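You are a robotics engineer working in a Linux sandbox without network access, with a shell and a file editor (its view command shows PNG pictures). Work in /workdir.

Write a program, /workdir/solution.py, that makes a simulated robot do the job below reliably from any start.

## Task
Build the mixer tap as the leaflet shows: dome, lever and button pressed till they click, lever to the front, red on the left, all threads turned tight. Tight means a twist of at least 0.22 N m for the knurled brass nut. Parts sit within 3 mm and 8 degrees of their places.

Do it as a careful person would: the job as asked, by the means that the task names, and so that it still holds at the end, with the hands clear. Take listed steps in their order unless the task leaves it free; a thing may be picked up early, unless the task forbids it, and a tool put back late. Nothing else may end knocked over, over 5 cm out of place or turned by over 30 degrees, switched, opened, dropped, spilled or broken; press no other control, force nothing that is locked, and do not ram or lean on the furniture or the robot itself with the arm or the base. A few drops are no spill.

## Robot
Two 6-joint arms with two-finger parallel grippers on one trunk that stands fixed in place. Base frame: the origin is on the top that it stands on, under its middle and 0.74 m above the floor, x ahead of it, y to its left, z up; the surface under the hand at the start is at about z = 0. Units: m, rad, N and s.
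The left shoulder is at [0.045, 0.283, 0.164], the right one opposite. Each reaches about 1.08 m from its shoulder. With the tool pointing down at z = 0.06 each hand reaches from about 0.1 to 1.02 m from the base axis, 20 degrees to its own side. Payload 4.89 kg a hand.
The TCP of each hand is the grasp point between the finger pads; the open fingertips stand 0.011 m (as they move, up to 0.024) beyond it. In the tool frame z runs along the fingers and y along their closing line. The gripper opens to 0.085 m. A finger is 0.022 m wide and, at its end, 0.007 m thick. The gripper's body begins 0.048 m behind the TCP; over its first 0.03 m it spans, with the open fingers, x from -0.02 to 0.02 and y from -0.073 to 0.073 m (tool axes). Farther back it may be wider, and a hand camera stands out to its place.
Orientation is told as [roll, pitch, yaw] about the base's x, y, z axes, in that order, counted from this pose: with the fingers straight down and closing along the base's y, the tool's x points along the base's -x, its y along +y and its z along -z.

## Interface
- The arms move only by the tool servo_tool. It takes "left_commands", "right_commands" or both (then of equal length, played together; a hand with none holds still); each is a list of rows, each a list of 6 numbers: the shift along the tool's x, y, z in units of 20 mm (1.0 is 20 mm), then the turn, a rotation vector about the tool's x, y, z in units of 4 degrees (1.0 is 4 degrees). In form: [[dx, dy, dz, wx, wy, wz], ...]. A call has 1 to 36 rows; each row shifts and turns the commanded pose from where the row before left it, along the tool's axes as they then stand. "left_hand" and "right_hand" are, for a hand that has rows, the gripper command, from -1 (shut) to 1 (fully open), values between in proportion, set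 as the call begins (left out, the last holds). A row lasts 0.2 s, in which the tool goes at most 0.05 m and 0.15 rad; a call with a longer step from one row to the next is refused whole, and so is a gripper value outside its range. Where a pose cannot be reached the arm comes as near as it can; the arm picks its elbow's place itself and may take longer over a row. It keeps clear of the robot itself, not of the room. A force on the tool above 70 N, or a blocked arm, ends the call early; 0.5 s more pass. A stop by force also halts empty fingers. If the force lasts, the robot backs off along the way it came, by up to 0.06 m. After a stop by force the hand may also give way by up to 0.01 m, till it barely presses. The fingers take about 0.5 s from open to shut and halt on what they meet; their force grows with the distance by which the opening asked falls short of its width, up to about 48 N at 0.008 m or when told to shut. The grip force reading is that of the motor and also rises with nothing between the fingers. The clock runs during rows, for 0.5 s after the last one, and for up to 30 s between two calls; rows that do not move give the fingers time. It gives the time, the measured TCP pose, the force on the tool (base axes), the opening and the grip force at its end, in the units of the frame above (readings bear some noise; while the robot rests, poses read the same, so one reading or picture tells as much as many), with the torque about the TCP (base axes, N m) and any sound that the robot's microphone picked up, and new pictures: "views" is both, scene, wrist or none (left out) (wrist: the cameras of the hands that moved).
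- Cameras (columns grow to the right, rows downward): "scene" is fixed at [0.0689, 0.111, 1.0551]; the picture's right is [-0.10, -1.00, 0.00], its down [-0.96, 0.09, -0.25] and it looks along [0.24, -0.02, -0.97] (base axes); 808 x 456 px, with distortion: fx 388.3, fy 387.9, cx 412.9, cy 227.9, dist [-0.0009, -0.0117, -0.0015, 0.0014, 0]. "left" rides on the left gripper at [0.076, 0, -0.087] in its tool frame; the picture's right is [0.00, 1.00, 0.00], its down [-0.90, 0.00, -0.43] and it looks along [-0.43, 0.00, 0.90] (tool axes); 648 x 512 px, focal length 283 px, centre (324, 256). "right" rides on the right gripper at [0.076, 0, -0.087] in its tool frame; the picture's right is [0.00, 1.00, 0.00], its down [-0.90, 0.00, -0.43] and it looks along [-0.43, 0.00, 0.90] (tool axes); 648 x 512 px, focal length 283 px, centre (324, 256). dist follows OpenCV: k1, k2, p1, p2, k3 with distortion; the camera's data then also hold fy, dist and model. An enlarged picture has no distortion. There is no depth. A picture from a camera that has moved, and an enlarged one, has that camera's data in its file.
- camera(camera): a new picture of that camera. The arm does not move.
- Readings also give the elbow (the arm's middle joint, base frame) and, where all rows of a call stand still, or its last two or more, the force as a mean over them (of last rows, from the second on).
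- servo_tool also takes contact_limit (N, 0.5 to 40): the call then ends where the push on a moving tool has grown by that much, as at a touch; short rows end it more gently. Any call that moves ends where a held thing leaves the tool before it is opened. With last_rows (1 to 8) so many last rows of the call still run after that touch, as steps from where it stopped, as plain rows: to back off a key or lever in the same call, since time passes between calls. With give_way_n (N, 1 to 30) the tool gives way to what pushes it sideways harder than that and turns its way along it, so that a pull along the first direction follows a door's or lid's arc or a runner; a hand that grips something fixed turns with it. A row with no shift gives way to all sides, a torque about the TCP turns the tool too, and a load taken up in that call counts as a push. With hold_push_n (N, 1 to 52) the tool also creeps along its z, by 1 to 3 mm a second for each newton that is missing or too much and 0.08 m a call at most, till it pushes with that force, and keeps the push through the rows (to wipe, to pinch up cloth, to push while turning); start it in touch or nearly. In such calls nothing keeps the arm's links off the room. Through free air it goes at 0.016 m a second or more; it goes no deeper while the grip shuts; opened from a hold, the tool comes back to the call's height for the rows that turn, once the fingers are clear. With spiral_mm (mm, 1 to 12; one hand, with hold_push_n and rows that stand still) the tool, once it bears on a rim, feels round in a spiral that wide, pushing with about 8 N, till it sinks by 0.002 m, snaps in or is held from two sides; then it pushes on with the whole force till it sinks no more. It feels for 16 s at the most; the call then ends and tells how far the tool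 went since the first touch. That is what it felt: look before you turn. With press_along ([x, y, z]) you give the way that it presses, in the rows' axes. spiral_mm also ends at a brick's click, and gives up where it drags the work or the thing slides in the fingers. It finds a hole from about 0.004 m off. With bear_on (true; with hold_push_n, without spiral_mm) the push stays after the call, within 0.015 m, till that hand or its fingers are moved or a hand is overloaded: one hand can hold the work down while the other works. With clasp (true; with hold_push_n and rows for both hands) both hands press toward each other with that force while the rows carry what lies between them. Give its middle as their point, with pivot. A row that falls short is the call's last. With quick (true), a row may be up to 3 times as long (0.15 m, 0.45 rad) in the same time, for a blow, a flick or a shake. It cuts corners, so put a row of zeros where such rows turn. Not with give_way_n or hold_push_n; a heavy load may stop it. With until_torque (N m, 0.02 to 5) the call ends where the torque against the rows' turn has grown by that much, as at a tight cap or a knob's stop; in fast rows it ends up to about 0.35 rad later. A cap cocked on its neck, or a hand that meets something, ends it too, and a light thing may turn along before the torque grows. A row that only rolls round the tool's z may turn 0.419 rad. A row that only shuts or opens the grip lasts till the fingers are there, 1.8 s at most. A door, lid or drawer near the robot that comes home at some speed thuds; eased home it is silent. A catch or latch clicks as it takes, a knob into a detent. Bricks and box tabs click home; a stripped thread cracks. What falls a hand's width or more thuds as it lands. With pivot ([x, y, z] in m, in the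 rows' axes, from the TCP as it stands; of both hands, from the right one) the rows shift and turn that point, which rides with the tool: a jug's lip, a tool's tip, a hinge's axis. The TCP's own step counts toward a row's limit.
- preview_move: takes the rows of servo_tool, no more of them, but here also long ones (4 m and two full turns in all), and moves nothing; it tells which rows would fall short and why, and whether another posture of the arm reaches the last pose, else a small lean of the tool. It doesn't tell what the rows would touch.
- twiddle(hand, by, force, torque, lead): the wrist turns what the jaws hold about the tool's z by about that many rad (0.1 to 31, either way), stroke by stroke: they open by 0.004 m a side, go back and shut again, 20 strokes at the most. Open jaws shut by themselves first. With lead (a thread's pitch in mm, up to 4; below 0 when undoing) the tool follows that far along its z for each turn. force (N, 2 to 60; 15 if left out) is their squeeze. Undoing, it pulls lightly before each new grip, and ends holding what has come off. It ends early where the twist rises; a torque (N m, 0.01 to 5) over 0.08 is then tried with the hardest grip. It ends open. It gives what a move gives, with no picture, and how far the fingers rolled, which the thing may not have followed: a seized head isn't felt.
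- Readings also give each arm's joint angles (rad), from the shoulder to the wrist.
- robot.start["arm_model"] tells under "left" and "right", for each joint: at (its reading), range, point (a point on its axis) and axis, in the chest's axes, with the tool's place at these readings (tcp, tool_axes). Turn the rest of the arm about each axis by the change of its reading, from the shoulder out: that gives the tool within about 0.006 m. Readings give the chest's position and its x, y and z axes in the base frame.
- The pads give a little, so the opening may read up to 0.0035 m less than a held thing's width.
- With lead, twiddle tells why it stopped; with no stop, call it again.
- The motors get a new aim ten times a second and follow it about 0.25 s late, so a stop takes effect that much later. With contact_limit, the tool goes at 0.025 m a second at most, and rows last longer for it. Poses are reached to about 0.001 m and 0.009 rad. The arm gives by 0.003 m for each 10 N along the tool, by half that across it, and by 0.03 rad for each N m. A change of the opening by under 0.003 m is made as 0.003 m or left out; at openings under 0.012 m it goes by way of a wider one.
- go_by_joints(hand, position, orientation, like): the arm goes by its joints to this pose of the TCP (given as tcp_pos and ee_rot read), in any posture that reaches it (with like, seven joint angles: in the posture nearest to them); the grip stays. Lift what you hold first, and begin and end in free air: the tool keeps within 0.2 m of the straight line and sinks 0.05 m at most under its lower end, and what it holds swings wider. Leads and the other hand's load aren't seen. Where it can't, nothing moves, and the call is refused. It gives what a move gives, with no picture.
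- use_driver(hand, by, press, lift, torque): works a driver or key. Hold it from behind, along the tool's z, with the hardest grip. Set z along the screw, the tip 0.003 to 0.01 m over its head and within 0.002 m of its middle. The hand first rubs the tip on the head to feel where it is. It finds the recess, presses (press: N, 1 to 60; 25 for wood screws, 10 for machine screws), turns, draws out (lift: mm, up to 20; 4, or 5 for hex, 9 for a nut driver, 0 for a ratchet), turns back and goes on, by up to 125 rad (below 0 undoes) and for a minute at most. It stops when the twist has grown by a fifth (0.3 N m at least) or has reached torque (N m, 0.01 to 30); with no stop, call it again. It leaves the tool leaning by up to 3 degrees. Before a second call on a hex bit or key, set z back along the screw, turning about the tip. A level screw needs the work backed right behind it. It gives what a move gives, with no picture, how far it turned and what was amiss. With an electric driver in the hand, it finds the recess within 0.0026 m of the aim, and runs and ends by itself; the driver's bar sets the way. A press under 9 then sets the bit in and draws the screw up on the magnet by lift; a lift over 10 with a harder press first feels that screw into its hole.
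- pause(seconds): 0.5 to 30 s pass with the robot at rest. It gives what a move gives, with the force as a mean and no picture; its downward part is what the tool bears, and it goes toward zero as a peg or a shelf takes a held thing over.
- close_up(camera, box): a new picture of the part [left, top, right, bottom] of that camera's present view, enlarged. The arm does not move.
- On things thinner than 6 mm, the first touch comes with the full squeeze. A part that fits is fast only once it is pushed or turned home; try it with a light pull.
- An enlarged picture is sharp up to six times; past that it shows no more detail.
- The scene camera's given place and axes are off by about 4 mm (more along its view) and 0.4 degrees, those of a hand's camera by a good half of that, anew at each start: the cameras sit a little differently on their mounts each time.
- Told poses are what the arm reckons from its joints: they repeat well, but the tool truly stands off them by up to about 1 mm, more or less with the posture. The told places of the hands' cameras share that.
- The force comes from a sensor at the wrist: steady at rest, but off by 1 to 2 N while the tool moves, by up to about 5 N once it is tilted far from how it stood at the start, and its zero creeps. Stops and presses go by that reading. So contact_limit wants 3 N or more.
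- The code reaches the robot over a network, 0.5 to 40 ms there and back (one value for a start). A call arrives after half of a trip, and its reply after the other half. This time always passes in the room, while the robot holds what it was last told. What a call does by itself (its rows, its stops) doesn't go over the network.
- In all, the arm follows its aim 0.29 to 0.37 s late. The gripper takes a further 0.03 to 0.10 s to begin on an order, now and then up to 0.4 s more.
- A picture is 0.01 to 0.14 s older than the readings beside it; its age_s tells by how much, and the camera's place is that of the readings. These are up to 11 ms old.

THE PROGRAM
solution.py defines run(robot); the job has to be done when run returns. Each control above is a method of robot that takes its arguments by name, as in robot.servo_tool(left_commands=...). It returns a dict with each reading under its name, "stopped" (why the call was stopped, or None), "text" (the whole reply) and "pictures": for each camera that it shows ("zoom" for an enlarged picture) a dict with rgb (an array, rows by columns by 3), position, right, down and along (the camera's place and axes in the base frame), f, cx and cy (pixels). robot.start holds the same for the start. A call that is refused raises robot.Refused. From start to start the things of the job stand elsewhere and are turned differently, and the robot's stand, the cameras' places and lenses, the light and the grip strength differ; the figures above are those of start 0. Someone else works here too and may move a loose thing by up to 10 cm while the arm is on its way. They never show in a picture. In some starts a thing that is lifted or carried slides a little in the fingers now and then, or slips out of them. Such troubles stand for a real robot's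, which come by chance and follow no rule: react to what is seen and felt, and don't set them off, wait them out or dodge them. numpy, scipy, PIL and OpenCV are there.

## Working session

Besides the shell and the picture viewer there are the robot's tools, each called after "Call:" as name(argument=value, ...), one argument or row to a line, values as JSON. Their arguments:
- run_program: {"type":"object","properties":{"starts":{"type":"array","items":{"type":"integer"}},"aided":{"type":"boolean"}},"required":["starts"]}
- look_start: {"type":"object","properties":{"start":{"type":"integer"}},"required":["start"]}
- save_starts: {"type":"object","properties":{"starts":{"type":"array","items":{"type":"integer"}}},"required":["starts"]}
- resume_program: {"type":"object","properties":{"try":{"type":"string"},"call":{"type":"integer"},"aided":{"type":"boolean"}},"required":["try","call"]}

Start 0 reads:
time_s: 0.0
left_tcp_pos: [0.5085, 0.237, 0.3987]
left_ee_rot: [0.0, 0.0, -0.002]
left_wrist_force: [0.0, 0.0, 0.0]
left_ft_torque: [0.0, 0.0, 0.0]
left_opening: 0.0851
left_gripper_force: 0.0
left_joint angles: [0.106, -0.054, 0.0, 1.492, 1.438, 1.571, 0.106]
left_elbow: [0.0361, 0.4149, 0.5881]
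right_tcp_pos: [0.5271, -0.1918, 0.3159]
right_ee_rot: [0.002, 0.0, -0.002]
right_wrist_force: [0.0, 0.0, 0.0]
right_ft_torque: [0.0, 0.0, 0.0]
right_opening: 0.0851
right_gripper_force: 0.1
right_joint angles: [0.194, 0.028, 0.0, 1.621, 1.649, 1.569, 0.195]
right_elbow: [0.07, -0.411, 0.589]
chest position: [-0.0002, -0.0002, 0.164]
chest axes: [[1.0, -0.0004, 0.0], [0.0004, 1.0, 0.0], [0.0, 0.0, 1.0]]
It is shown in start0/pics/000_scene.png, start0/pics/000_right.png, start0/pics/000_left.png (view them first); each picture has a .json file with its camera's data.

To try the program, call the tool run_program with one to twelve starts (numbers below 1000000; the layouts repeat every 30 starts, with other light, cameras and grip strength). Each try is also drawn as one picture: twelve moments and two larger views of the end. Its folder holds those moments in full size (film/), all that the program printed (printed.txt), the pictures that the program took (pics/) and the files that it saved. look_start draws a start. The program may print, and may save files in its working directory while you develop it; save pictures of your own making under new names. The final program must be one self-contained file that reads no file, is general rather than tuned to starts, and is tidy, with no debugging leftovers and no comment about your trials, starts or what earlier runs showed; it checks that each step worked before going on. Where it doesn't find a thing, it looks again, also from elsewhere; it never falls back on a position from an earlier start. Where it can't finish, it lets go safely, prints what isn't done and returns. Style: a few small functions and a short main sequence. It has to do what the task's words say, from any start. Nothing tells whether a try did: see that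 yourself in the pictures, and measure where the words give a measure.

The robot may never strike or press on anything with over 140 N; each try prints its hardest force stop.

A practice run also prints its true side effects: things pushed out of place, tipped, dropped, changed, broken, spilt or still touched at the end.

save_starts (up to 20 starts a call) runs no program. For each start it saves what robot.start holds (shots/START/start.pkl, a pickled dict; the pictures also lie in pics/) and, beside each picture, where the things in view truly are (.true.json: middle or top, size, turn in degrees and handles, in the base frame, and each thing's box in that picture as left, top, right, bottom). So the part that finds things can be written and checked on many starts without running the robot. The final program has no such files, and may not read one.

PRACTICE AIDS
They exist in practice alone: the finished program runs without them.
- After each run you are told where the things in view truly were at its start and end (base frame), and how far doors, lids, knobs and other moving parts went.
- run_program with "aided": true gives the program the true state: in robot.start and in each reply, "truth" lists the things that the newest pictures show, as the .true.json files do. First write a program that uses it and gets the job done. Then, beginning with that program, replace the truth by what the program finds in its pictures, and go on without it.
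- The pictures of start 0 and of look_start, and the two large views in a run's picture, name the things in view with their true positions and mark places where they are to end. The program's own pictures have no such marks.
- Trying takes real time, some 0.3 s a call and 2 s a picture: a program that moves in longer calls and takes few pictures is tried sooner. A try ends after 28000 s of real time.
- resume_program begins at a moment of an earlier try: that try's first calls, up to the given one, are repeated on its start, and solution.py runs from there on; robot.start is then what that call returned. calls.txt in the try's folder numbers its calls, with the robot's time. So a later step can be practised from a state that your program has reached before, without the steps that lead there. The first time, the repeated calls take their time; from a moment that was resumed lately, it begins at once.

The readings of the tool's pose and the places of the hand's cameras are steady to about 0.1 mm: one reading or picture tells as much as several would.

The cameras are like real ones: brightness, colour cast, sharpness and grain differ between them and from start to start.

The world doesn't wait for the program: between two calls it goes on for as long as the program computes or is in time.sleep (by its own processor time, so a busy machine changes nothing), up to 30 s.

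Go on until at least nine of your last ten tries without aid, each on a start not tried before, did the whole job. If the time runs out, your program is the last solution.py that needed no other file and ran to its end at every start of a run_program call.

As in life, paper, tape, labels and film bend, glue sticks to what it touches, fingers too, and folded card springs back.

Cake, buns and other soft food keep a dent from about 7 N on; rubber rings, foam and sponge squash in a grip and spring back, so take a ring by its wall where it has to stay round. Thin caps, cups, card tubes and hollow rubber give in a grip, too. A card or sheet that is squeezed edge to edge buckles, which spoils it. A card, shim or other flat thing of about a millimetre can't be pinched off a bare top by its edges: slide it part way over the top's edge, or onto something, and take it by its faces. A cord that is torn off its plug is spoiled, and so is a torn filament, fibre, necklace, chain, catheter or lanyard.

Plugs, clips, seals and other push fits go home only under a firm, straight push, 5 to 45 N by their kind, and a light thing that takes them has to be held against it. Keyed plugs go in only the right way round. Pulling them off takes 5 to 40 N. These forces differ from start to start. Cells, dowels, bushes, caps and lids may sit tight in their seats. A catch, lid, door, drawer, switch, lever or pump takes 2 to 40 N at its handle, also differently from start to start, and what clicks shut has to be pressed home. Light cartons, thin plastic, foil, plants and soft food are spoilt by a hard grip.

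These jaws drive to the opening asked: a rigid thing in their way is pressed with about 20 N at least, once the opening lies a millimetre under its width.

```bash
cd /workdir; ls -laR . | head -50; cat start0/pics/*.json; nproc; python3 -c "import cv2,scipy,numpy;print(cv2.__version__,scipy.__version__,numpy.__version__)"
```

```text
.:
total 16
drwxr-xr-x  4 agent agent 4096 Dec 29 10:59 .
drwxr-xr-x 22 root  root  4096 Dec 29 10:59 ..
drwxr-xr-x  2 agent agent 4096 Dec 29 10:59 pics
drwxr-xr-x  3 agent agent 4096 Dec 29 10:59 start0

./pics:
total 8
drwxr-xr-x 2 agent agent 4096 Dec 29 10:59 .
drwxr-xr-x 4 agent agent 4096 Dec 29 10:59 ..

./start0:
total 12
drwxr-xr-x 3 agent agent 4096 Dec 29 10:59 .
drwxr-xr-x 4 agent agent 4096 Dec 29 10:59 ..
drwxr-xr-x 2 agent agent 4096 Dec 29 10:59 pics

./start0/pics:
total 1404
drwxr-xr-x 2 agent agent   4096 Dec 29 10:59 .
drwxr-xr-x 3 agent agent   4096 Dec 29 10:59 ..
-rw-r--r-- 1 agent agent    196 Jan  1  1970 000_left.json
-rw-r--r-- 1 agent agent 480671 Jan  1  1970 000_left.png
-rw-r--r-- 1 agent agent    195 Jan  1  1970 000_right.json
-rw-r--r-- 1 agent agent 437925 Jan  1  1970 000_right.png
-rw-r--r-- 1 agent agent    278 Jan  1  1970 000_scene.json
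-rw-r--r-- 1 agent agent 495070 Jan  1  1970 000_scene.png
{"position": [0.4334, 0.2369, 0.4855], "right": [0.001, 1.0, -0.0011], "down": [0.9026, -0.0005, 0.4303], "along": [0.4303, -0.0015, -0.9026], "f": 283.3, "cx": 324.0, "cy": 256.0, "age_s": 0.121}{"position": [0.451, -0.1912, 0.4026], "right": [0.0017, 1.0, 0.0005], "down": [0.9028, -0.0017, 0.4299], "along": [0.4299, -0.0002, -0.9028], "f": 283.3, "cx": 324.0, "cy": 256.0, "age_s": 0.13}{"position": [0.0689, 0.111, 1.0551], "right": [-0.0968, -0.9953, 0.0], "down": [-0.9649, 0.0938, -0.2453], "along": [0.2442, -0.0237, -0.9694], "f": 388.3, "cx": 412.9, "cy": 227.9, "fy": 387.9, "dist": [-0.0009, -0.0117, -0.0015, 0.0014, 0], "model": "radial", "age_s": 0.116}2
4.12.0 1.16.1 2.3.5
```

View /workdir/start0/pics/000_scene.png

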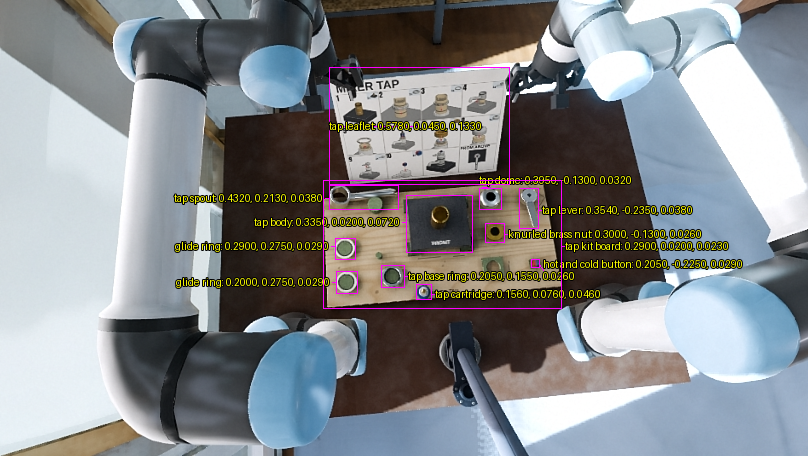

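View /workdir/start0/pics/000_right.png

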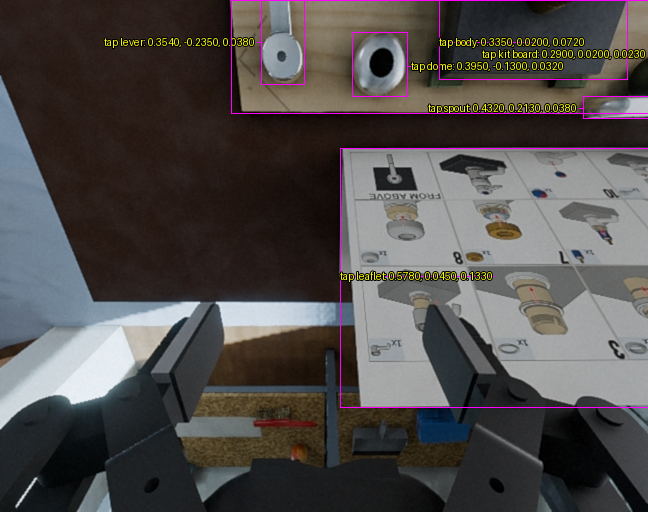

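View /workdir/start0/pics/000_left.png

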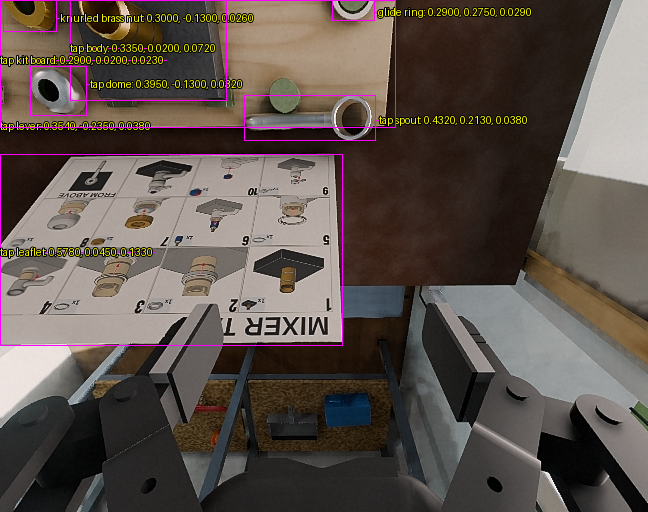

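Call:
save_starts(
  starts=[0,1,2,3,4,5,6,7,8,9,10,11,12,13,14,15,16,17,18,19],
)

```text
shots/0: start.pkl, pics/000_scene.true.json, pics/000_right.true.json, pics/000_left.true.json
shots/1: start.pkl, pics/000_scene.true.json, pics/000_right.true.json, pics/000_left.true.json
shots/2: start.pkl, pics/000_scene.true.json, pics/000_right.true.json, pics/000_left.true.json
shots/3: start.pkl, pics/000_scene.true.json, pics/000_right.true.json, pics/000_left.true.json
shots/4: start.pkl, pics/000_scene.true.json, pics/000_right.true.json, pics/000_left.true.json
shots/5: start.pkl, pics/000_scene.true.json, pics/000_right.true.json, pics/000_left.true.json
shots/6: start.pkl, pics/000_scene.true.json, pics/000_right.true.json, pics/000_left.true.json
shots/7: start.pkl, pics/000_scene.true.json, pics/000_right.true.json, pics/000_left.true.json
shots/8: start.pkl, pics/000_scene.true.json, pics/000_right.true.json, pics/000_left.true.json
shots/9: start.pkl, pics/000_scene.true.json, pics/000_right.true.json, pics/000_left.true.json
shots/10: start.pkl, pics/000_scene.true.json, pics/000_right.true.json, pics/000_left.true.json
shots/11: start.pkl, pics/000_scene.true.json, pics/000_right.true.json, pics/000_left.true.json
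shots/12: start.pkl, pics/000_scene.true.json, pics/000_right.true.json, pics/000_left.true.json
shots/13: start.pkl, pics/000_scene.true.json, pics/000_right.true.json, pics/000_left.true.json
shots/14: start.pkl, pics/000_scene.true.json, pics/000_right.true.json, pics/000_left.true.json
shots/15: start.pkl, pics/000_scene.true.json, pics/000_right.true.json, pics/000_left.true.json
shots/16: start.pkl, pics/000_scene.true.json, pics/000_right.true.json, pics/000_left.true.json
shots/17: start.pkl, pics/000_scene.true.json, pics/000_right.true.json, pics/000_left.true.json
shots/18: start.pkl, pics/000_scene.true.json, pics/000_right.true.json, pics/000_left.true.json
shots/19: start.pkl, pics/000_scene.true.json, pics/000_right.true.json, pics/000_left.true.json
```

Call:
look_start(
  start=1,
)

```text
time_s: 0.0
left_tcp_pos: [0.5207, 0.2106, 0.3053]
left_ee_rot: [0.0, -0.001, -0.002]
left_wrist_force: [0.0, 0.0, 0.0]
left_ft_torque: [0.0, 0.0, 0.0]
left_opening: 0.0852
left_gripper_force: 0.2
left_joint angles: [0.159, -0.005, 0.0, 1.682, 1.679, 1.571, 0.157]
left_elbow: [0.057, 0.4128, 0.5889]
right_tcp_pos: [0.5054, -0.2438, 0.3104]
right_ee_rot: [0.0, -0.002, -0.002]
right_wrist_force: [0.0, 0.0, 0.0]
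right_ft_torque: [0.0, 0.0, 0.0]
right_opening: 0.0852
right_gripper_force: 0.0
right_joint angles: [0.093, -0.073, 0.0, 1.735, 1.663, 1.571, 0.094]
right_elbow: [0.029, -0.4161, 0.588]
chest position: [0.0001, -0.0001, 0.1639]
chest axes: [[1.0, -0.0004, 0.0], [0.0004, 1.0, 0.0], [0.0, 0.0, 1.0]]
pictures: runs/002_start1/pics/000_scene.png, runs/002_start1/pics/000_right.png, runs/002_start1/pics/000_left.png
```

```bash
cd /workdir; ls shots/0 shots/0/pics; python3 -c "
import json
d=json.load(open('shots/0/pics/000_scene.true.json'))
print(json.dumps(d,indent=0)[:6000].replace('\n',' '))
import pickle
s=pickle.load(open('shots/0/start.pkl','rb'))
for k,v in s.items():
    if k!='pictures': print(k, v)
for k,v in s['pictures'].items(): print(k,{a:(b if a!='rgb' else b.shape) for a,b in v.items()})
"
```

```text
shots/0:
pics
start.pkl

shots/0/pics:
000_left.json
000_left.png
000_left.true.json
000_right.json
000_right.png
000_right.true.json
000_scene.json
000_scene.png
000_scene.true.json
{ "time_s": 0.0, "things": [ { "name": "tap base ring", "centre": [ 0.205, 0.155, 0.026 ], "size": [ 0.058, 0.058, 0.01 ], "yaw": -90.0, "tilt": 0, "foot_top_z": [ 0.021, 0.031 ], "box": [ 381, 265, 404, 287 ] }, { "name": "glide ring", "centre": [ 0.2, 0.275, 0.029 ], "size": [ 0.054, 0.054, 0.004 ], "yaw": -90.0, "tilt": 0, "foot_top_z": [ 0.027, 0.031 ], "box": [ 336, 271, 357, 293 ] }, { "name": "tap spout", "centre": [ 0.432, 0.213, 0.038 ], "size": [ 0.054, 0.186, 0.069 ], "yaw": 2.0, "tilt": 16, "foot_top_z": [ -0.021, 0.097 ], "box": [ 329, 185, 398, 209 ] }, { "name": "glide ring", "centre": [ 0.29, 0.275, 0.029 ], "size": [ 0.054, 0.054, 0.004 ], "yaw": -90.0, "tilt": 0, "foot_top_z": [ 0.027, 0.031 ], "box": [ 335, 238, 355, 259 ] }, { "name": "tap cartridge", "centre":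 [ 0.156, 0.076, 0.046 ], "size": [ 0.035, 0.038, 0.062 ], "yaw": 63.0, "tilt": 0, "foot_top_z": [ 0.015, 0.077 ], "box": [ 416, 284, 431, 299 ] }, { "name": "knurled brass nut", "centre": [ 0.3, -0.13, 0.026 ], "size": [ 0.05, 0.05, 0.015 ], "yaw": -90.0, "tilt": 0, "foot_top_z": [ 0.019, 0.034 ], "box": [ 485, 223, 504, 242 ] }, { "name": "tap dome", "centre": [ 0.395, -0.13, 0.032 ], "size": [ 0.057, 0.057, 0.026 ], "yaw": -90.0, "tilt": 0, "foot_top_z": [ 0.019, 0.045 ], "box": [ 479, 188, 501, 209 ] }, { "name": "tap lever", "centre": [ 0.354, -0.235, 0.038 ], "size": [ 0.044, 0.116, 0.035 ], "yaw": -90.0, "tilt": 0, "foot_top_z": [ 0.021, 0.056 ], "box": [ 519, 188, 538, 228 ] }, { "name": "hot and cold button", "centre": [ 0.205, -0.225, 0.029 ], "size": [ 0.018, 0.018, 0.014 ], "yaw": -90.0, "tilt": 0, "foot_top_z": [ 0.022, 0.036 ], "box": [ 531, 259, 539, 267 ] }, { "name": "tap leaflet", "centre": [ 0.578, 0.045, 0.133 ], "size": [ 0.42, 0.193, 0.265 ], "yaw": -90.0, "tilt": 0, "foot_top_z": [ 0.0, 0.265 ], "box": [ 329, 67, 509, 184 ] }, { "name": "tap body", "centre": [ 0.335, 0.02, 0.072 ], "size": [ 0.16, 0.14, 0.114 ], "yaw": -90.0, "tilt": 0, "foot_top_z": [ 0.015, 0.129 ], "box": [ 406, 195, 472, 252 ] }, { "name": "tap kit board", "centre": [ 0.29, 0.02, 0.023 ], "size": [ 0.62, 0.3, 0.046 ], "yaw": -90.0, "tilt": 0, "foot_top_z": [ 0.0, 0.046 ], "box": [ 323, 180, 561, 308 ] } ] }
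stopped None
text time_s: 0.0
left_tcp_pos: [0.5085, 0.237, 0.3987]
left_ee_rot: [0.0, 0.0, -0.002]
left_wrist_force: [0.0, 0.0, 0.0]
left_ft_torque: [0.0, 0.0, 0.0]
left_opening: 0.0851
left_gripper_force: 0.0
left_joint angles: [0.106, -0.054, 0.0, 1.492, 1.438, 1.571, 0.106]
left_elbow: [0.0361, 0.4149, 0.5881]
right_tcp_pos: [0.5271, -0.1918, 0.3159]
right_ee_rot: [0.002, 0.0, -0.002]
right_wrist_force: [0.0, 0.0, 0.0]
right_ft_torque: [0.0, 0.0, 0.0]
right_opening: 0.0851
right_gripper_force: 0.1
right_joint angles: [0.194, 0.028, 0.0, 1.621, 1.649, 1.569, 0.195]
right_elbow: [0.07, -0.411, 0.589]
chest position: [-0.0002, -0.0002, 0.164]
chest axes: [[1.0, -0.0004, 0.0], [0.0004, 1.0, 0.0], [0.0, 0.0, 1.0]]
time_s 0.0
left_tcp_pos [0.5085, 0.237, 0.3987]
left_ee_rot [0.0, 0.0, -0.002]
left_wrist_force [0.0, 0.0, 0.0]
left_ft_torque [0.0, 0.0, 0.0]
left_opening 0.0851
left_gripper_force 0.0
left_joint angles [0.106, -0.054, 0.0, 1.492, 1.438, 1.571, 0.106]
left_elbow [0.0361, 0.4149, 0.5881]
right_tcp_pos [0.5271, -0.1918, 0.3159]
right_ee_rot [0.002, 0.0, -0.002]
right_wrist_force [0.0, 0.0, 0.0]
right_ft_torque [0.0, 0.0, 0.0]
right_opening 0.0851
right_gripper_force 0.1
right_joint angles [0.194, 0.028, 0.0, 1.621, 1.649, 1.569, 0.195]
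right_elbow [0.07, -0.411, 0.589]
chest position [-0.0002, -0.0002, 0.164]
chest axes [[1.0, -0.0004, 0.0], [0.0004, 1.0, 0.0], [0.0, 0.0, 1.0]]
arm_model {'left': {'at': [0.10664, -0.05445, 0.0, 1.49173, 1.43745, 1.57045, 0.10612], 'range': [[-2.96706, 2.96706], [-1.65806, 1.95477], [0.0, 0.0], [0.03491, 2.86234], [-1.15192, 4.76475], [-2.96706, 2.96706], [-3.05433, 3.05433]], 'point': [[0.06, 0.42, 0.0], [0.0453, 0.2828, 0.0], [0.0453, 0.2828, 0.0], [0.0362, 0.4155, 0.4244], [0.4225, 0.3741, 0.4766], [0.409, 0.2479, 0.4766], [0.5085, 0.2372, 0.3766]], 'axis': [[0.0, 0.0, -1.0], [0.1065, 0.9943, 0.0], [0.0, 0.0, 0.0], [0.1065, 0.9943, 0.0], [-0.1065, -0.9943, 0.0], [0.9943, -0.1065, 0.0002], [-0.0002, 0.0003, 1.0]], 'slides': [False, False, False, False, False, False, False], 'tcp': [0.5085, 0.2371, 0.2346], 'tool_axes': [[-1.0, 0.0006, -0.0002], [0.0006, 1.0, -0.0003], [0.0002, -0.0003, -1.0]]}, 'right': {'at': [0.19391, 0.02793, 0.0, 1.62193, 1.64969, 1.56923, 0.19495], 'range': [[-2.96706, 2.96706], [-1.65806, 1.95477], [0.0, 0.0], [0.03491, 2.86234], [-1.15192, 4.76475], [-2.96706, 2.96706], [-3.05433, 3.05433]], 'point': [[0.06, -0.42, 0.0], [0.0334, -0.2846, 0.0], [0.0334, -0.2846, 0.0], [0.0703, -0.4108, 0.4249], [0.4538, -0.3356, 0.3939], [0.4293, -0.2109, 0.3939], [0.5274, -0.1915, 0.2938]], 'axis': [[0.0, 0.0, 1.0], [-0.1926, 0.9813, 0.0], [0.0, 0.0, 0.0], [-0.1926, 0.9813, 0.0], [0.1926, -0.9813, 0.0], [-0.9813, -0.1926, 0.0003], [-0.0005, 0.0014, -1.0]], 'slides': [False, False, False, False, False, False, False], 'tcp': [0.5273, -0.1913, 0.1518], 'tool_axes': [[-1.0, 0.001, 0.0005], [0.001, 1.0, 0.0014], [-0.0005, 0.0014, -1.0]]}}
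scene {'position': array([0.0689, 0.111 , 1.0551]), 'right': array([-0.0968, -0.9953,  0.    ]), 'down': array([-0.9649,  0.0938, -0.2453]), 'along': array([ 0.2442, -0.0237, -0.9694]), 'f': 388.3, 'cx': 412.9, 'cy': 227.9, 'fy': 387.9, 'dist': array([-0.0009, -0.0117, -0.0015,  0.0014,  0.    ]), 'model': 'radial', 'age_s': 0.116, 'rgb': (456, 808, 3)}
right {'position': array([ 0.451 , -0.1912,  0.4026]), 'right': array([1.7e-03, 1.0e+00, 5.0e-04]), 'down': array([ 0.9028, -0.0017,  0.4299]), 'along': array([ 4.299e-01, -2.000e-04, -9.028e-01]), 'f': 283.3, 'cx': 324.0, 'cy': 256.0, 'age_s': 0.13, 'rgb': (512, 648, 3)}
left {'position': array([0.4334, 0.2369, 0.4855]), 'right': array([ 0.001 ,  1.    , -0.0011]), 'down': array([ 9.026e-01, -5.000e-04,  4.303e-01]), 'along': array([ 0.4303, -0.0015, -0.9026]), 'f': 283.3, 'cx': 324.0, 'cy': 256.0, 'age_s': 0.121, 'rgb': (512, 648, 3)}
```

View /workdir/runs/002_start1/pics/000_scene.png

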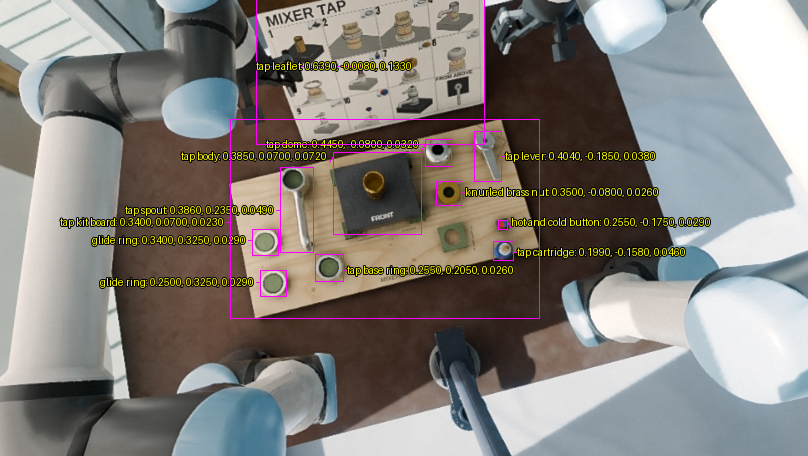

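```bash
cd /workdir; cat > tab.py <<'E'
import json,glob,numpy as np,sys
import os
for s in sorted(int(x) for x in os.listdir('shots')):
    d=json.load(open(f'shots/{s}/pics/000_scene.true.json'))
    T={}
    for t in d['things']: T.setdefault(t['name'],[]).append(t)
    b=T['tap kit board'][0]
    print('== start',s,'board',b['centre'],b['yaw'],b['size'])
    for n in sorted(T):
        for t in T[n]:
            c=np.array(t['centre'])-[b['centre'][0],b['centre'][1],0]
            print('   %-22s'%n,np.round(c,3),t['size'],t['yaw'],t['tilt'],t['foot_top_z'],{k:v for k,v in t.items() if k not in('name','centre','size','yaw','tilt','foot_top_z','box')})
E
python3 tab.py | head -150
```

```text
== start 0 board [0.29, 0.02, 0.023] -90.0 [0.62, 0.3, 0.046]
   glide ring             [-0.09   0.255  0.029] [0.054, 0.054, 0.004] -90.0 0 [0.027, 0.031] {}
   glide ring             [0.    0.255 0.029] [0.054, 0.054, 0.004] -90.0 0 [0.027, 0.031] {}
   hot and cold button    [-0.085 -0.245  0.029] [0.018, 0.018, 0.014] -90.0 0 [0.022, 0.036] {}
   knurled brass nut      [ 0.01  -0.15   0.026] [0.05, 0.05, 0.015] -90.0 0 [0.019, 0.034] {}
   tap base ring          [-0.085  0.135  0.026] [0.058, 0.058, 0.01] -90.0 0 [0.021, 0.031] {}
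   tap body               [0.045 0.    0.072] [0.16, 0.14, 0.114] -90.0 0 [0.015, 0.129] {}
   tap cartridge          [-0.134  0.056  0.046] [0.035, 0.038, 0.062] 63.0 0 [0.015, 0.077] {}
   tap dome               [ 0.105 -0.15   0.032] [0.057, 0.057, 0.026] -90.0 0 [0.019, 0.045] {}
   tap kit board          [0.    0.    0.023] [0.62, 0.3, 0.046] -90.0 0 [0.0, 0.046] {}
   tap leaflet            [0.288 0.025 0.133] [0.42, 0.193, 0.265] -90.0 0 [0.0, 0.265] {}
   tap lever              [ 0.064 -0.255  0.038] [0.044, 0.116, 0.035] -90.0 0 [0.021, 0.056] {}
   tap spout              [0.142 0.193 0.038] [0.054, 0.186, 0.069] 2.0 16 [-0.021, 0.097] {}
== start 1 board [0.34, 0.07, 0.023] -90.0 [0.62, 0.3, 0.046]
   glide ring             [-0.09   0.255  0.029] [0.054, 0.054, 0.004] -90.0 0 [0.027, 0.031] {}
   glide ring             [0.    0.255 0.029] [0.054, 0.054, 0.004] -90.0 0 [0.027, 0.031] {}
   hot and cold button    [-0.085 -0.245  0.029] [0.018, 0.018, 0.014] -90.0 0 [0.022, 0.036] {}
   knurled brass nut      [ 0.01  -0.15   0.026] [0.05, 0.05, 0.015] -90.0 0 [0.019, 0.034] {}
   tap base ring          [-0.085  0.135  0.026] [0.058, 0.058, 0.01] -90.0 0 [0.021, 0.031] {}
   tap body               [0.045 0.    0.072] [0.16, 0.14, 0.114] -90.0 0 [0.015, 0.129] {}
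   tap cartridge          [-0.141 -0.228  0.046] [0.035, 0.038, 0.062] -120.0 0 [0.015, 0.077] {}
   tap dome               [ 0.105 -0.15   0.032] [0.057, 0.057, 0.026] -90.0 0 [0.019, 0.045] {}
   tap kit board          [0.    0.    0.023] [0.62, 0.3, 0.046] -90.0 0 [0.0, 0.046] {}
   tap leaflet            [ 0.299 -0.078  0.133] [0.42, 0.193, 0.265] -91.0 0 [0.0, 0.265] {}
   tap lever              [ 0.064 -0.255  0.038] [0.044, 0.116, 0.035] -90.0 0 [0.021, 0.056] {}
   tap spout              [0.046 0.165 0.049] [0.054, 0.186, 0.069] -90.0 0 [0.015, 0.084] {}
== start 2 board [0.34, 0.02, 0.023] -90.0 [0.62, 0.3, 0.046]
   glide ring             [-0.09   0.255  0.029] [0.054, 0.054, 0.004] -90.0 0 [0.027, 0.031] {}
   glide ring             [0.    0.255 0.029] [0.054, 0.054, 0.004] -90.0 0 [0.027, 0.031] {}
   hot and cold button    [-0.085 -0.245  0.029] [0.018, 0.018, 0.014] -90.0 0 [0.022, 0.036] {}
   knurled brass nut      [ 0.01  -0.15   0.026] [0.05, 0.05, 0.015] -90.0 0 [0.019, 0.034] {}
   tap base ring          [-0.085  0.135  0.026] [0.058, 0.058, 0.01] -90.0 0 [0.021, 0.031] {}
   tap body               [0.045 0.    0.072] [0.16, 0.14, 0.114] -90.0 0 [0.015, 0.129] {}
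   tap cartridge          [-0.11   0.056  0.046] [0.035, 0.038, 0.062] -111.0 0 [0.015, 0.077] {}
   tap dome               [ 0.105 -0.15   0.032] [0.057, 0.057, 0.026] -90.0 0 [0.019, 0.045] {}
   tap kit board          [0.    0.    0.023] [0.62, 0.3, 0.046] -90.0 0 [0.0, 0.046] {}
   tap leaflet            [ 0.305 -0.085  0.133] [0.42, 0.193, 0.265] -95.0 0 [0.0, 0.265] {}
   tap lever              [ 0.064 -0.255  0.038] [0.044, 0.116, 0.035] -90.0 0 [0.021, 0.056] {}
   tap spout              [0.046 0.165 0.049] [0.054, 0.186, 0.069] -90.0 0 [0.015, 0.084] {}
== start 3 board [0.34, 0.02, 0.023] -90.0 [0.62, 0.3, 0.046]
   glide ring             [-0.09   0.255  0.029] [0.054, 0.054, 0.004] -90.0 0 [0.027, 0.031] {}
   glide ring             [0.    0.255 0.029] [0.054, 0.054, 0.004] -90.0 0 [0.027, 0.031] {}
   hot and cold button    [-0.085 -0.245  0.029] [0.018, 0.018, 0.014] -90.0 0 [0.022, 0.036] {}
   knurled brass nut      [ 0.01  -0.15   0.026] [0.05, 0.05, 0.015] -90.0 0 [0.019, 0.034] {}
   tap base ring          [-0.085  0.135  0.026] [0.058, 0.058, 0.01] -90.0 0 [0.021, 0.031] {}
   tap body               [0.045 0.    0.072] [0.16, 0.14, 0.114] -90.0 0 [0.015, 0.129] {}
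   tap cartridge          [-0.032 -0.23   0.046] [0.035, 0.038, 0.062] 82.0 0 [0.015, 0.077] {}
   tap dome               [ 0.105 -0.15   0.032] [0.057, 0.057, 0.026] -90.0 0 [0.019, 0.045] {}
   tap kit board          [0.    0.    0.023] [0.62, 0.3, 0.046] -90.0 0 [0.0, 0.046] {}
   tap leaflet            [ 0.292 -0.094  0.133] [0.42, 0.193, 0.265] -96.0 0 [0.0, 0.265] {}
   tap lever              [ 0.064 -0.255  0.038] [0.044, 0.116, 0.035] -90.0 0 [0.021, 0.056] {}
   tap spout              [0.046 0.165 0.049] [0.054, 0.186, 0.069] -90.0 0 [0.015, 0.084] {}Traceback (most recent call last):
  File "/workdir/tab.py", line 7, in <module>
    b=T['tap kit board'][0]
      ~^^^^^^^^^^^^^^^^^
KeyError: 'tap kit board'
```

Call:
save_starts(
  starts=[20,21,22,23,24,25,26,27,28,29],
)

```text
shots/20: start.pkl, pics/000_scene.true.json, pics/000_right.true.json, pics/000_left.true.json
shots/21: start.pkl, pics/000_scene.true.json, pics/000_right.true.json, pics/000_left.true.json
shots/22: start.pkl, pics/000_scene.true.json, pics/000_right.true.json, pics/000_left.true.json
shots/23: start.pkl, pics/000_scene.true.json, pics/000_right.true.json, pics/000_left.true.json
shots/24: start.pkl, pics/000_scene.true.json, pics/000_right.true.json, pics/000_left.true.json
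shots/25: start.pkl, pics/000_scene.true.json, pics/000_right.true.json, pics/000_left.true.json
shots/26: start.pkl, pics/000_scene.true.json, pics/000_right.true.json, pics/000_left.true.json
shots/27: start.pkl, pics/000_scene.true.json, pics/000_right.true.json, pics/000_left.true.json
shots/28: start.pkl, pics/000_scene.true.json, pics/000_right.true.json, pics/000_left.true.json
shots/29: start.pkl, pics/000_scene.true.json, pics/000_right.true.json, pics/000_left.true.json
```

```bash
cd /workdir; cat > tab.py <<'E'
import json,glob,numpy as np,sys
import os
names=['tap body','tap spout','tap cartridge','tap base ring','glide ring','knurled brass nut','tap dome','tap lever','hot and cold button','tap leaflet','tap kit board']
R={}
for s in sorted(int(x) for x in os.listdir('shots')):
    T={}
    for cam in ['scene','left','right']:
        d=json.load(open(f'shots/{s}/pics/000_{cam}.true.json'))
        for t in d['things']:
            if not any(u['centre']==t['centre'] for u in T.get(t['name'],[])):
                T.setdefault(t['name'],[]).append(t)
    R[s]=T
for n in names:
    print('==',n)
    for s,T in R.items():
        b=T['tap body'][0]
        for t in T.get(n,[]):
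            c=np.array(t['centre'])-([b['centre'][0],b['centre'][1],0] if n!='tap body' else 0)
            print('  ',s,np.round(c,3),t['yaw'],t['tilt'], t['size'] if s==0 or t['size']!=R[0][n][0]['size'] else '',end=';')
    print()
print(set(k for T in R.values() for k in T))
E
python3 tab.py
python3 -c "
import cv2,numpy as np
for k in range(0,30,10):
  ims=[cv2.imread(f'shots/{s}/pics/000_scene.png')[:, 100:700] for s in range(k,k+10)]
  for i,im in enumerate(ims): 
    im=np.ascontiguousarray(im); cv2.putText(im,str(k+i),(5,30),0,1,(0,255,255),2); ims[i]=im
  ims+= [np.zeros_like(ims[0])]*2
  cv2.imwrite(f'/tmp/m{k}.png',np.vstack([np.hstack(ims[i:i+3]) for i in range(0,12,3)]))
"
```

```text
== tap body
   0 [0.335 0.02  0.072] -90.0 0 [0.16, 0.14, 0.114];   1 [0.385 0.07  0.072] -90.0 0 ;   2 [0.385 0.02  0.072] -90.0 0 ;   3 [0.385 0.02  0.072] -90.0 0 ;Traceback (most recent call last):
  File "/workdir/tab.py", line 16, in <module>
    b=T['tap body'][0]
      ~^^^^^^^^^^^^
KeyError: 'tap body'
```

View /tmp/m0.png

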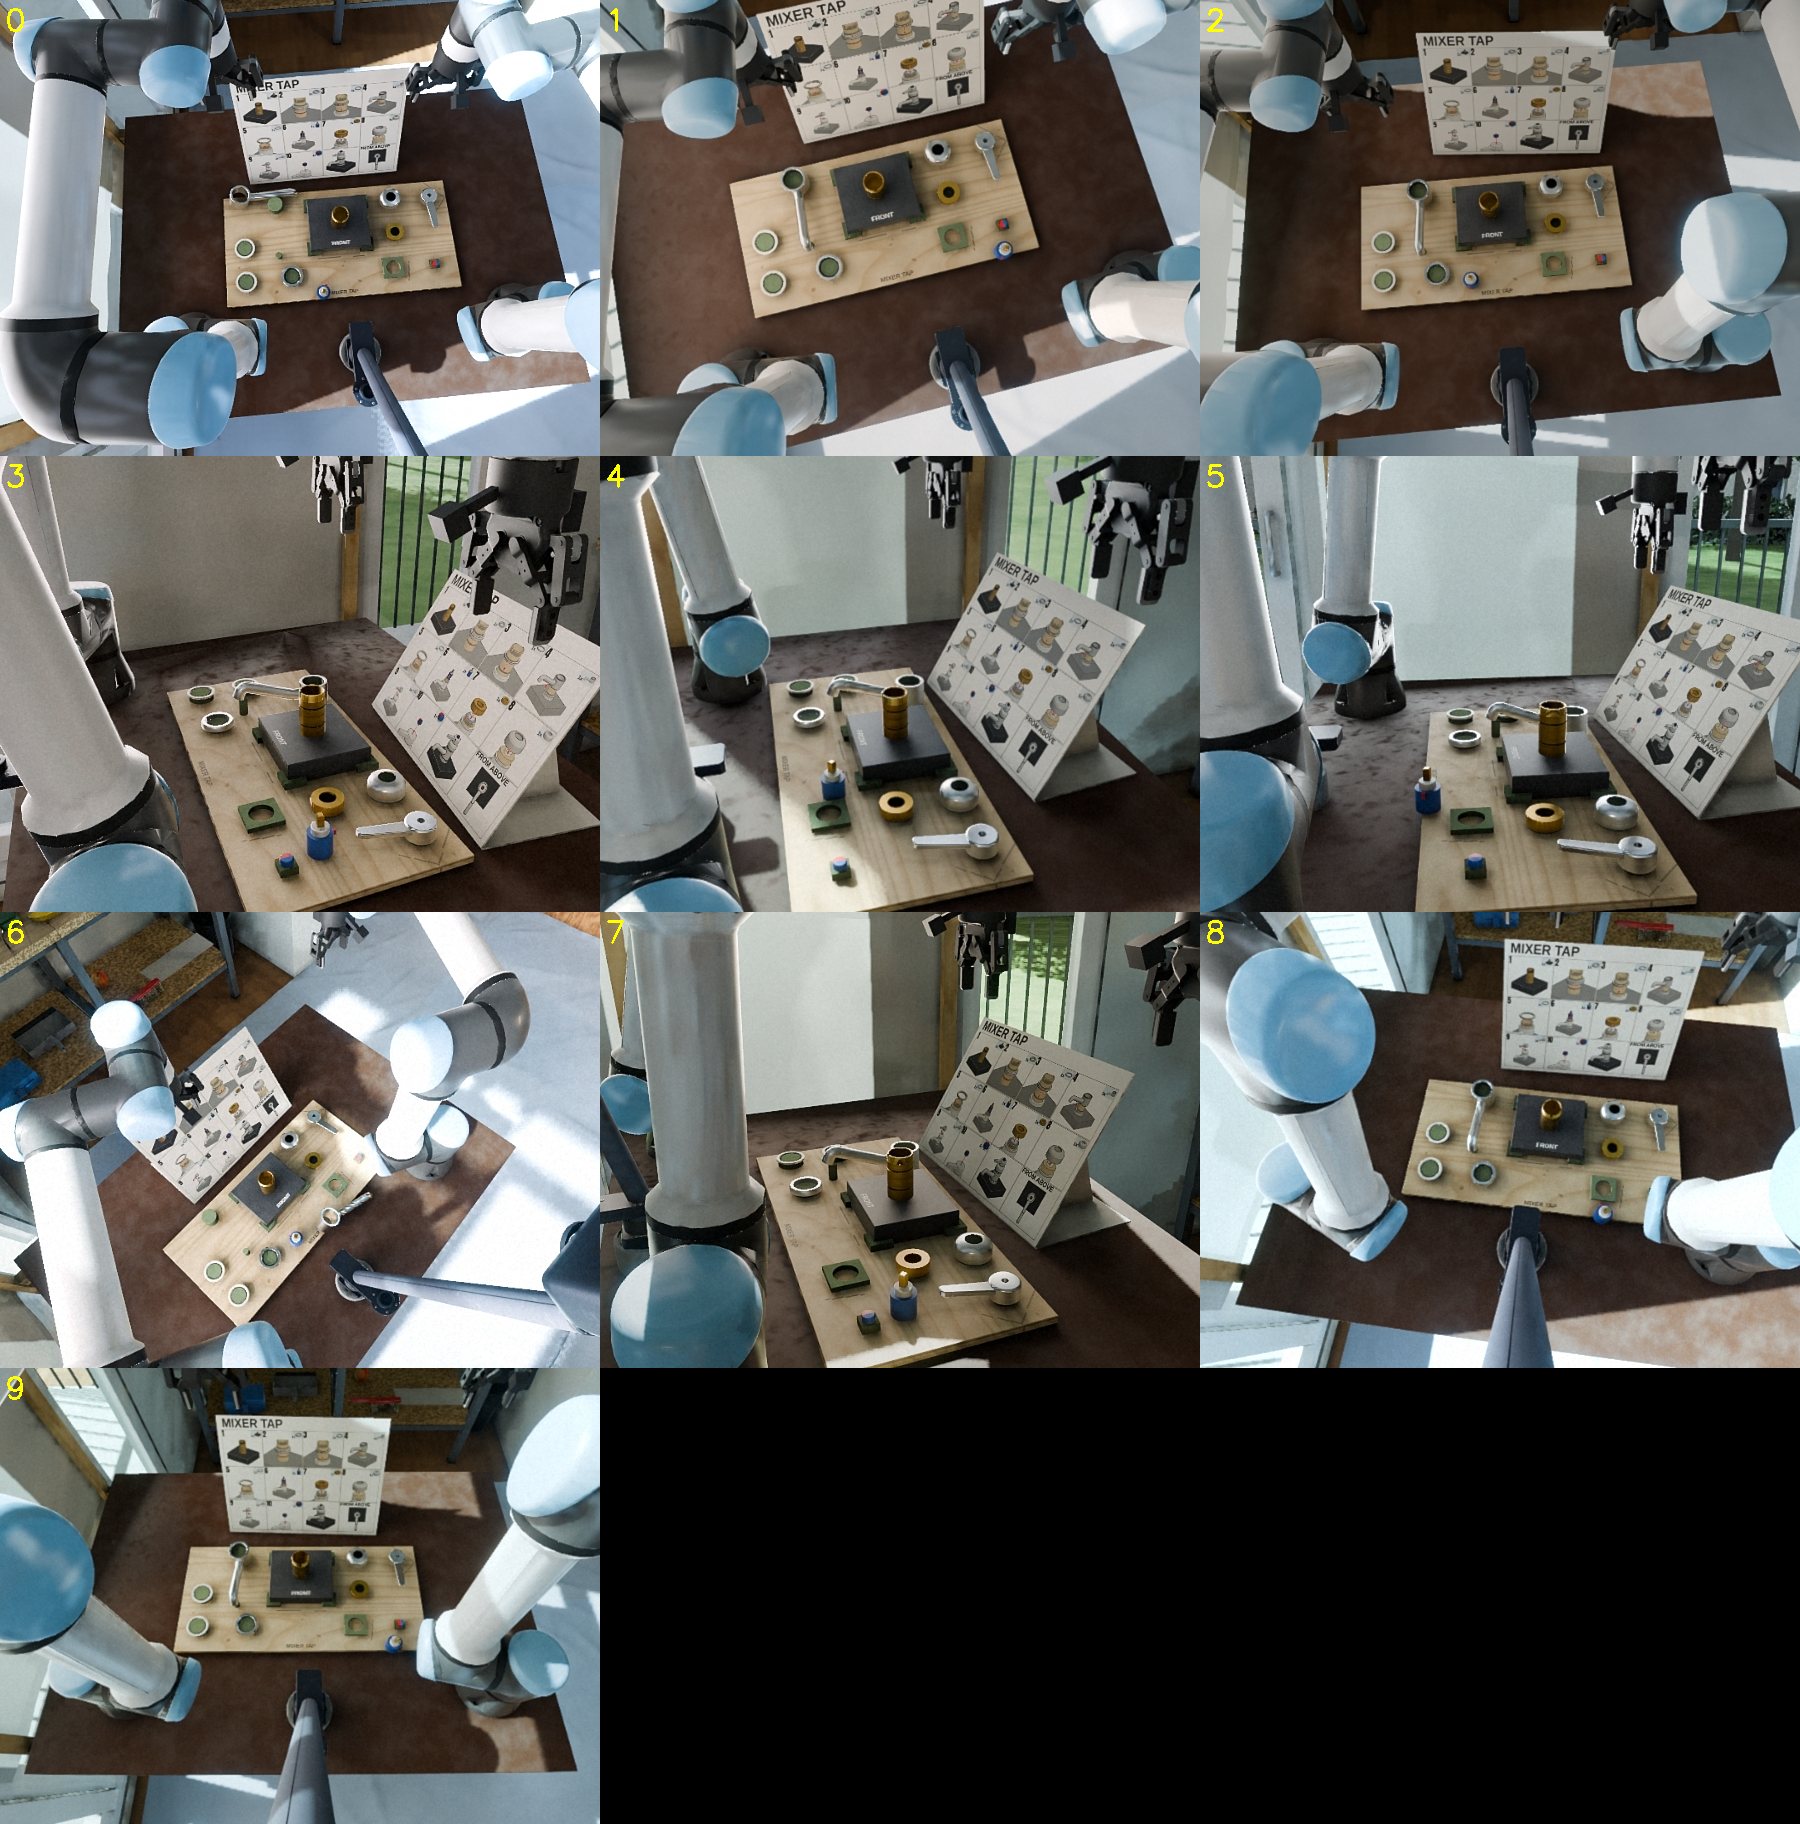

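```bash
cd /workdir; cat shots/4/pics/000_scene.true.json | tr -d ' \n' | head -c 3000; echo; for s in $(seq 0 29); do python3 -c "
import json
print($s,[len(json.load(open('shots/$s/pics/000_%s.true.json'%c))['things']) for c in ['scene','left','right']], json.load(open('shots/$s/pics/000_scene.json'))['position'])"; done
```

```text
{"time_s":0.0,"things":[{"name":"tapbasering","centre":[0.205,0.205,0.026],"size":[0.058,0.058,0.01],"yaw":-90.0,"tilt":0,"foot_top_z":[0.021,0.031],"box":[293,251,325,272]},{"name":"glidering","centre":[0.2,0.325,0.029],"size":[0.054,0.054,0.004],"yaw":-90.0,"tilt":0,"foot_top_z":[0.027,0.031],"box":[286,224,314,238]},{"name":"tapspout","centre":[0.336,0.235,0.049],"size":[0.054,0.186,0.069],"yaw":-90.0,"tilt":0,"foot_top_z":[0.015,0.084],"box":[326,219,424,250]},{"name":"glidering","centre":[0.29,0.325,0.029],"size":[0.054,0.054,0.004],"yaw":-90.0,"tilt":0,"foot_top_z":[0.027,0.031],"box":[332,218,359,225]},{"name":"tapcartridge","centre":[0.22,-0.017,0.046],"size":[0.035,0.038,0.062],"yaw":131.0,"tilt":0,"foot_top_z":[0.015,0.077],"box":[320,304,346,345]},{"name":"knurledbrassnut","centre":[0.3,-0.08,0.026],"size":[0.05,0.05,0.015],"yaw":-90.0,"tilt":0,"foot_top_z":[0.019,0.034],"box":[379,335,414,365]},{"name":"tapdome","centre":[0.395,-0.08,0.032],"size":[0.057,0.057,0.026],"yaw":-90.0,"tilt":0,"foot_top_z":[0.019,0.045],"box":[440,321,479,356]},{"name":"taplever","centre":[0.354,-0.185,0.038],"size":[0.044,0.116,0.035],"yaw":-90.0,"tilt":0,"foot_top_z":[0.021,0.056],"box":[411,368,499,403]},{"name":"hotandcoldbutton","centre":[0.205,-0.175,0.029],"size":[0.018,0.018,0.014],"yaw":-90.0,"tilt":0,"foot_top_z":[0.022,0.036],"box":[332,400,347,415]},{"name":"tapleaflet","centre":[0.581,0.124,0.133],"size":[0.42,0.193,0.265],"yaw":-83.0,"tilt":0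,"foot_top_z":[0.0,0.265],"box":[427,97,646,346]}]}
0 [12, 12, 12] [0.0689, 0.111, 1.0551]
1 [12, 12, 12] [0.1097, 0.0616, 1.0663]
2 [12, 12, 12] [0.0365, 0.0043, 1.0795]
3 [12, 12, 12] [0.087, -0.7461, 0.5445]
4 [10, 10, 10] [0.1589, -0.7222, 0.5616]
5 [12, 12, 12] [0.2389, -0.8029, 0.4151]
6 [12, 12, 12] [0.011, 0.1609, 1.1394]
7 [12, 12, 12] [0.0813, -0.8782, 0.5437]
8 [10, 10, 10] [-0.1015, 0.0069, 0.839]
9 [11, 11, 11] [-0.0981, -0.0008, 0.8414]
10 [10, 10, 10] [0.0502, -0.7946, 0.427]
11 [12, 12, 12] [0.2179, -0.9646, 0.3756]
12 [12, 12, 12] [0.0619, -0.118, 1.0562]
13 [12, 12, 12] [-0.1019, -0.0021, 0.8384]
14 [10, 10, 10] [-0.0129, -0.7707, 0.5386]
15 [12, 12, 12] [0.0357, -0.2318, 1.0437]
16 [10, 10, 10] [0.1677, -0.8426, 0.4747]
17 [12, 12, 12] [0.1368, -0.7409, 0.5341]
18 [12, 12, 12] [0.0559, -0.7103, 0.3854]
19 [12, 12, 12] [0.1097, 0.2071, 1.0167]
20 [12, 12, 12] [0.0164, -0.7658, 0.5766]
21 [12, 12, 12] [0.0237, -0.0868, 1.0232]
22 [12, 12, 12] [0.0841, 0.1655, 1.0376]
23 [12, 12, 12] [0.1674, -0.7044, 0.5451]
24 [11, 11, 11] [-0.0208, -0.7662, 0.5301]
25 [12, 12, 12] [0.008, -0.0277, 1.0588]
26 [11, 11, 11] [0.0954, -0.7971, 0.5782]
27 [11, 11, 11] [-0.0623, -0.1028, 1.0387]
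28 [10, 10, 10] [-0.0225, -0.7563, 0.5565]
29 [10, 10, 10] [0.0784, -0.7578, 0.5019]
```

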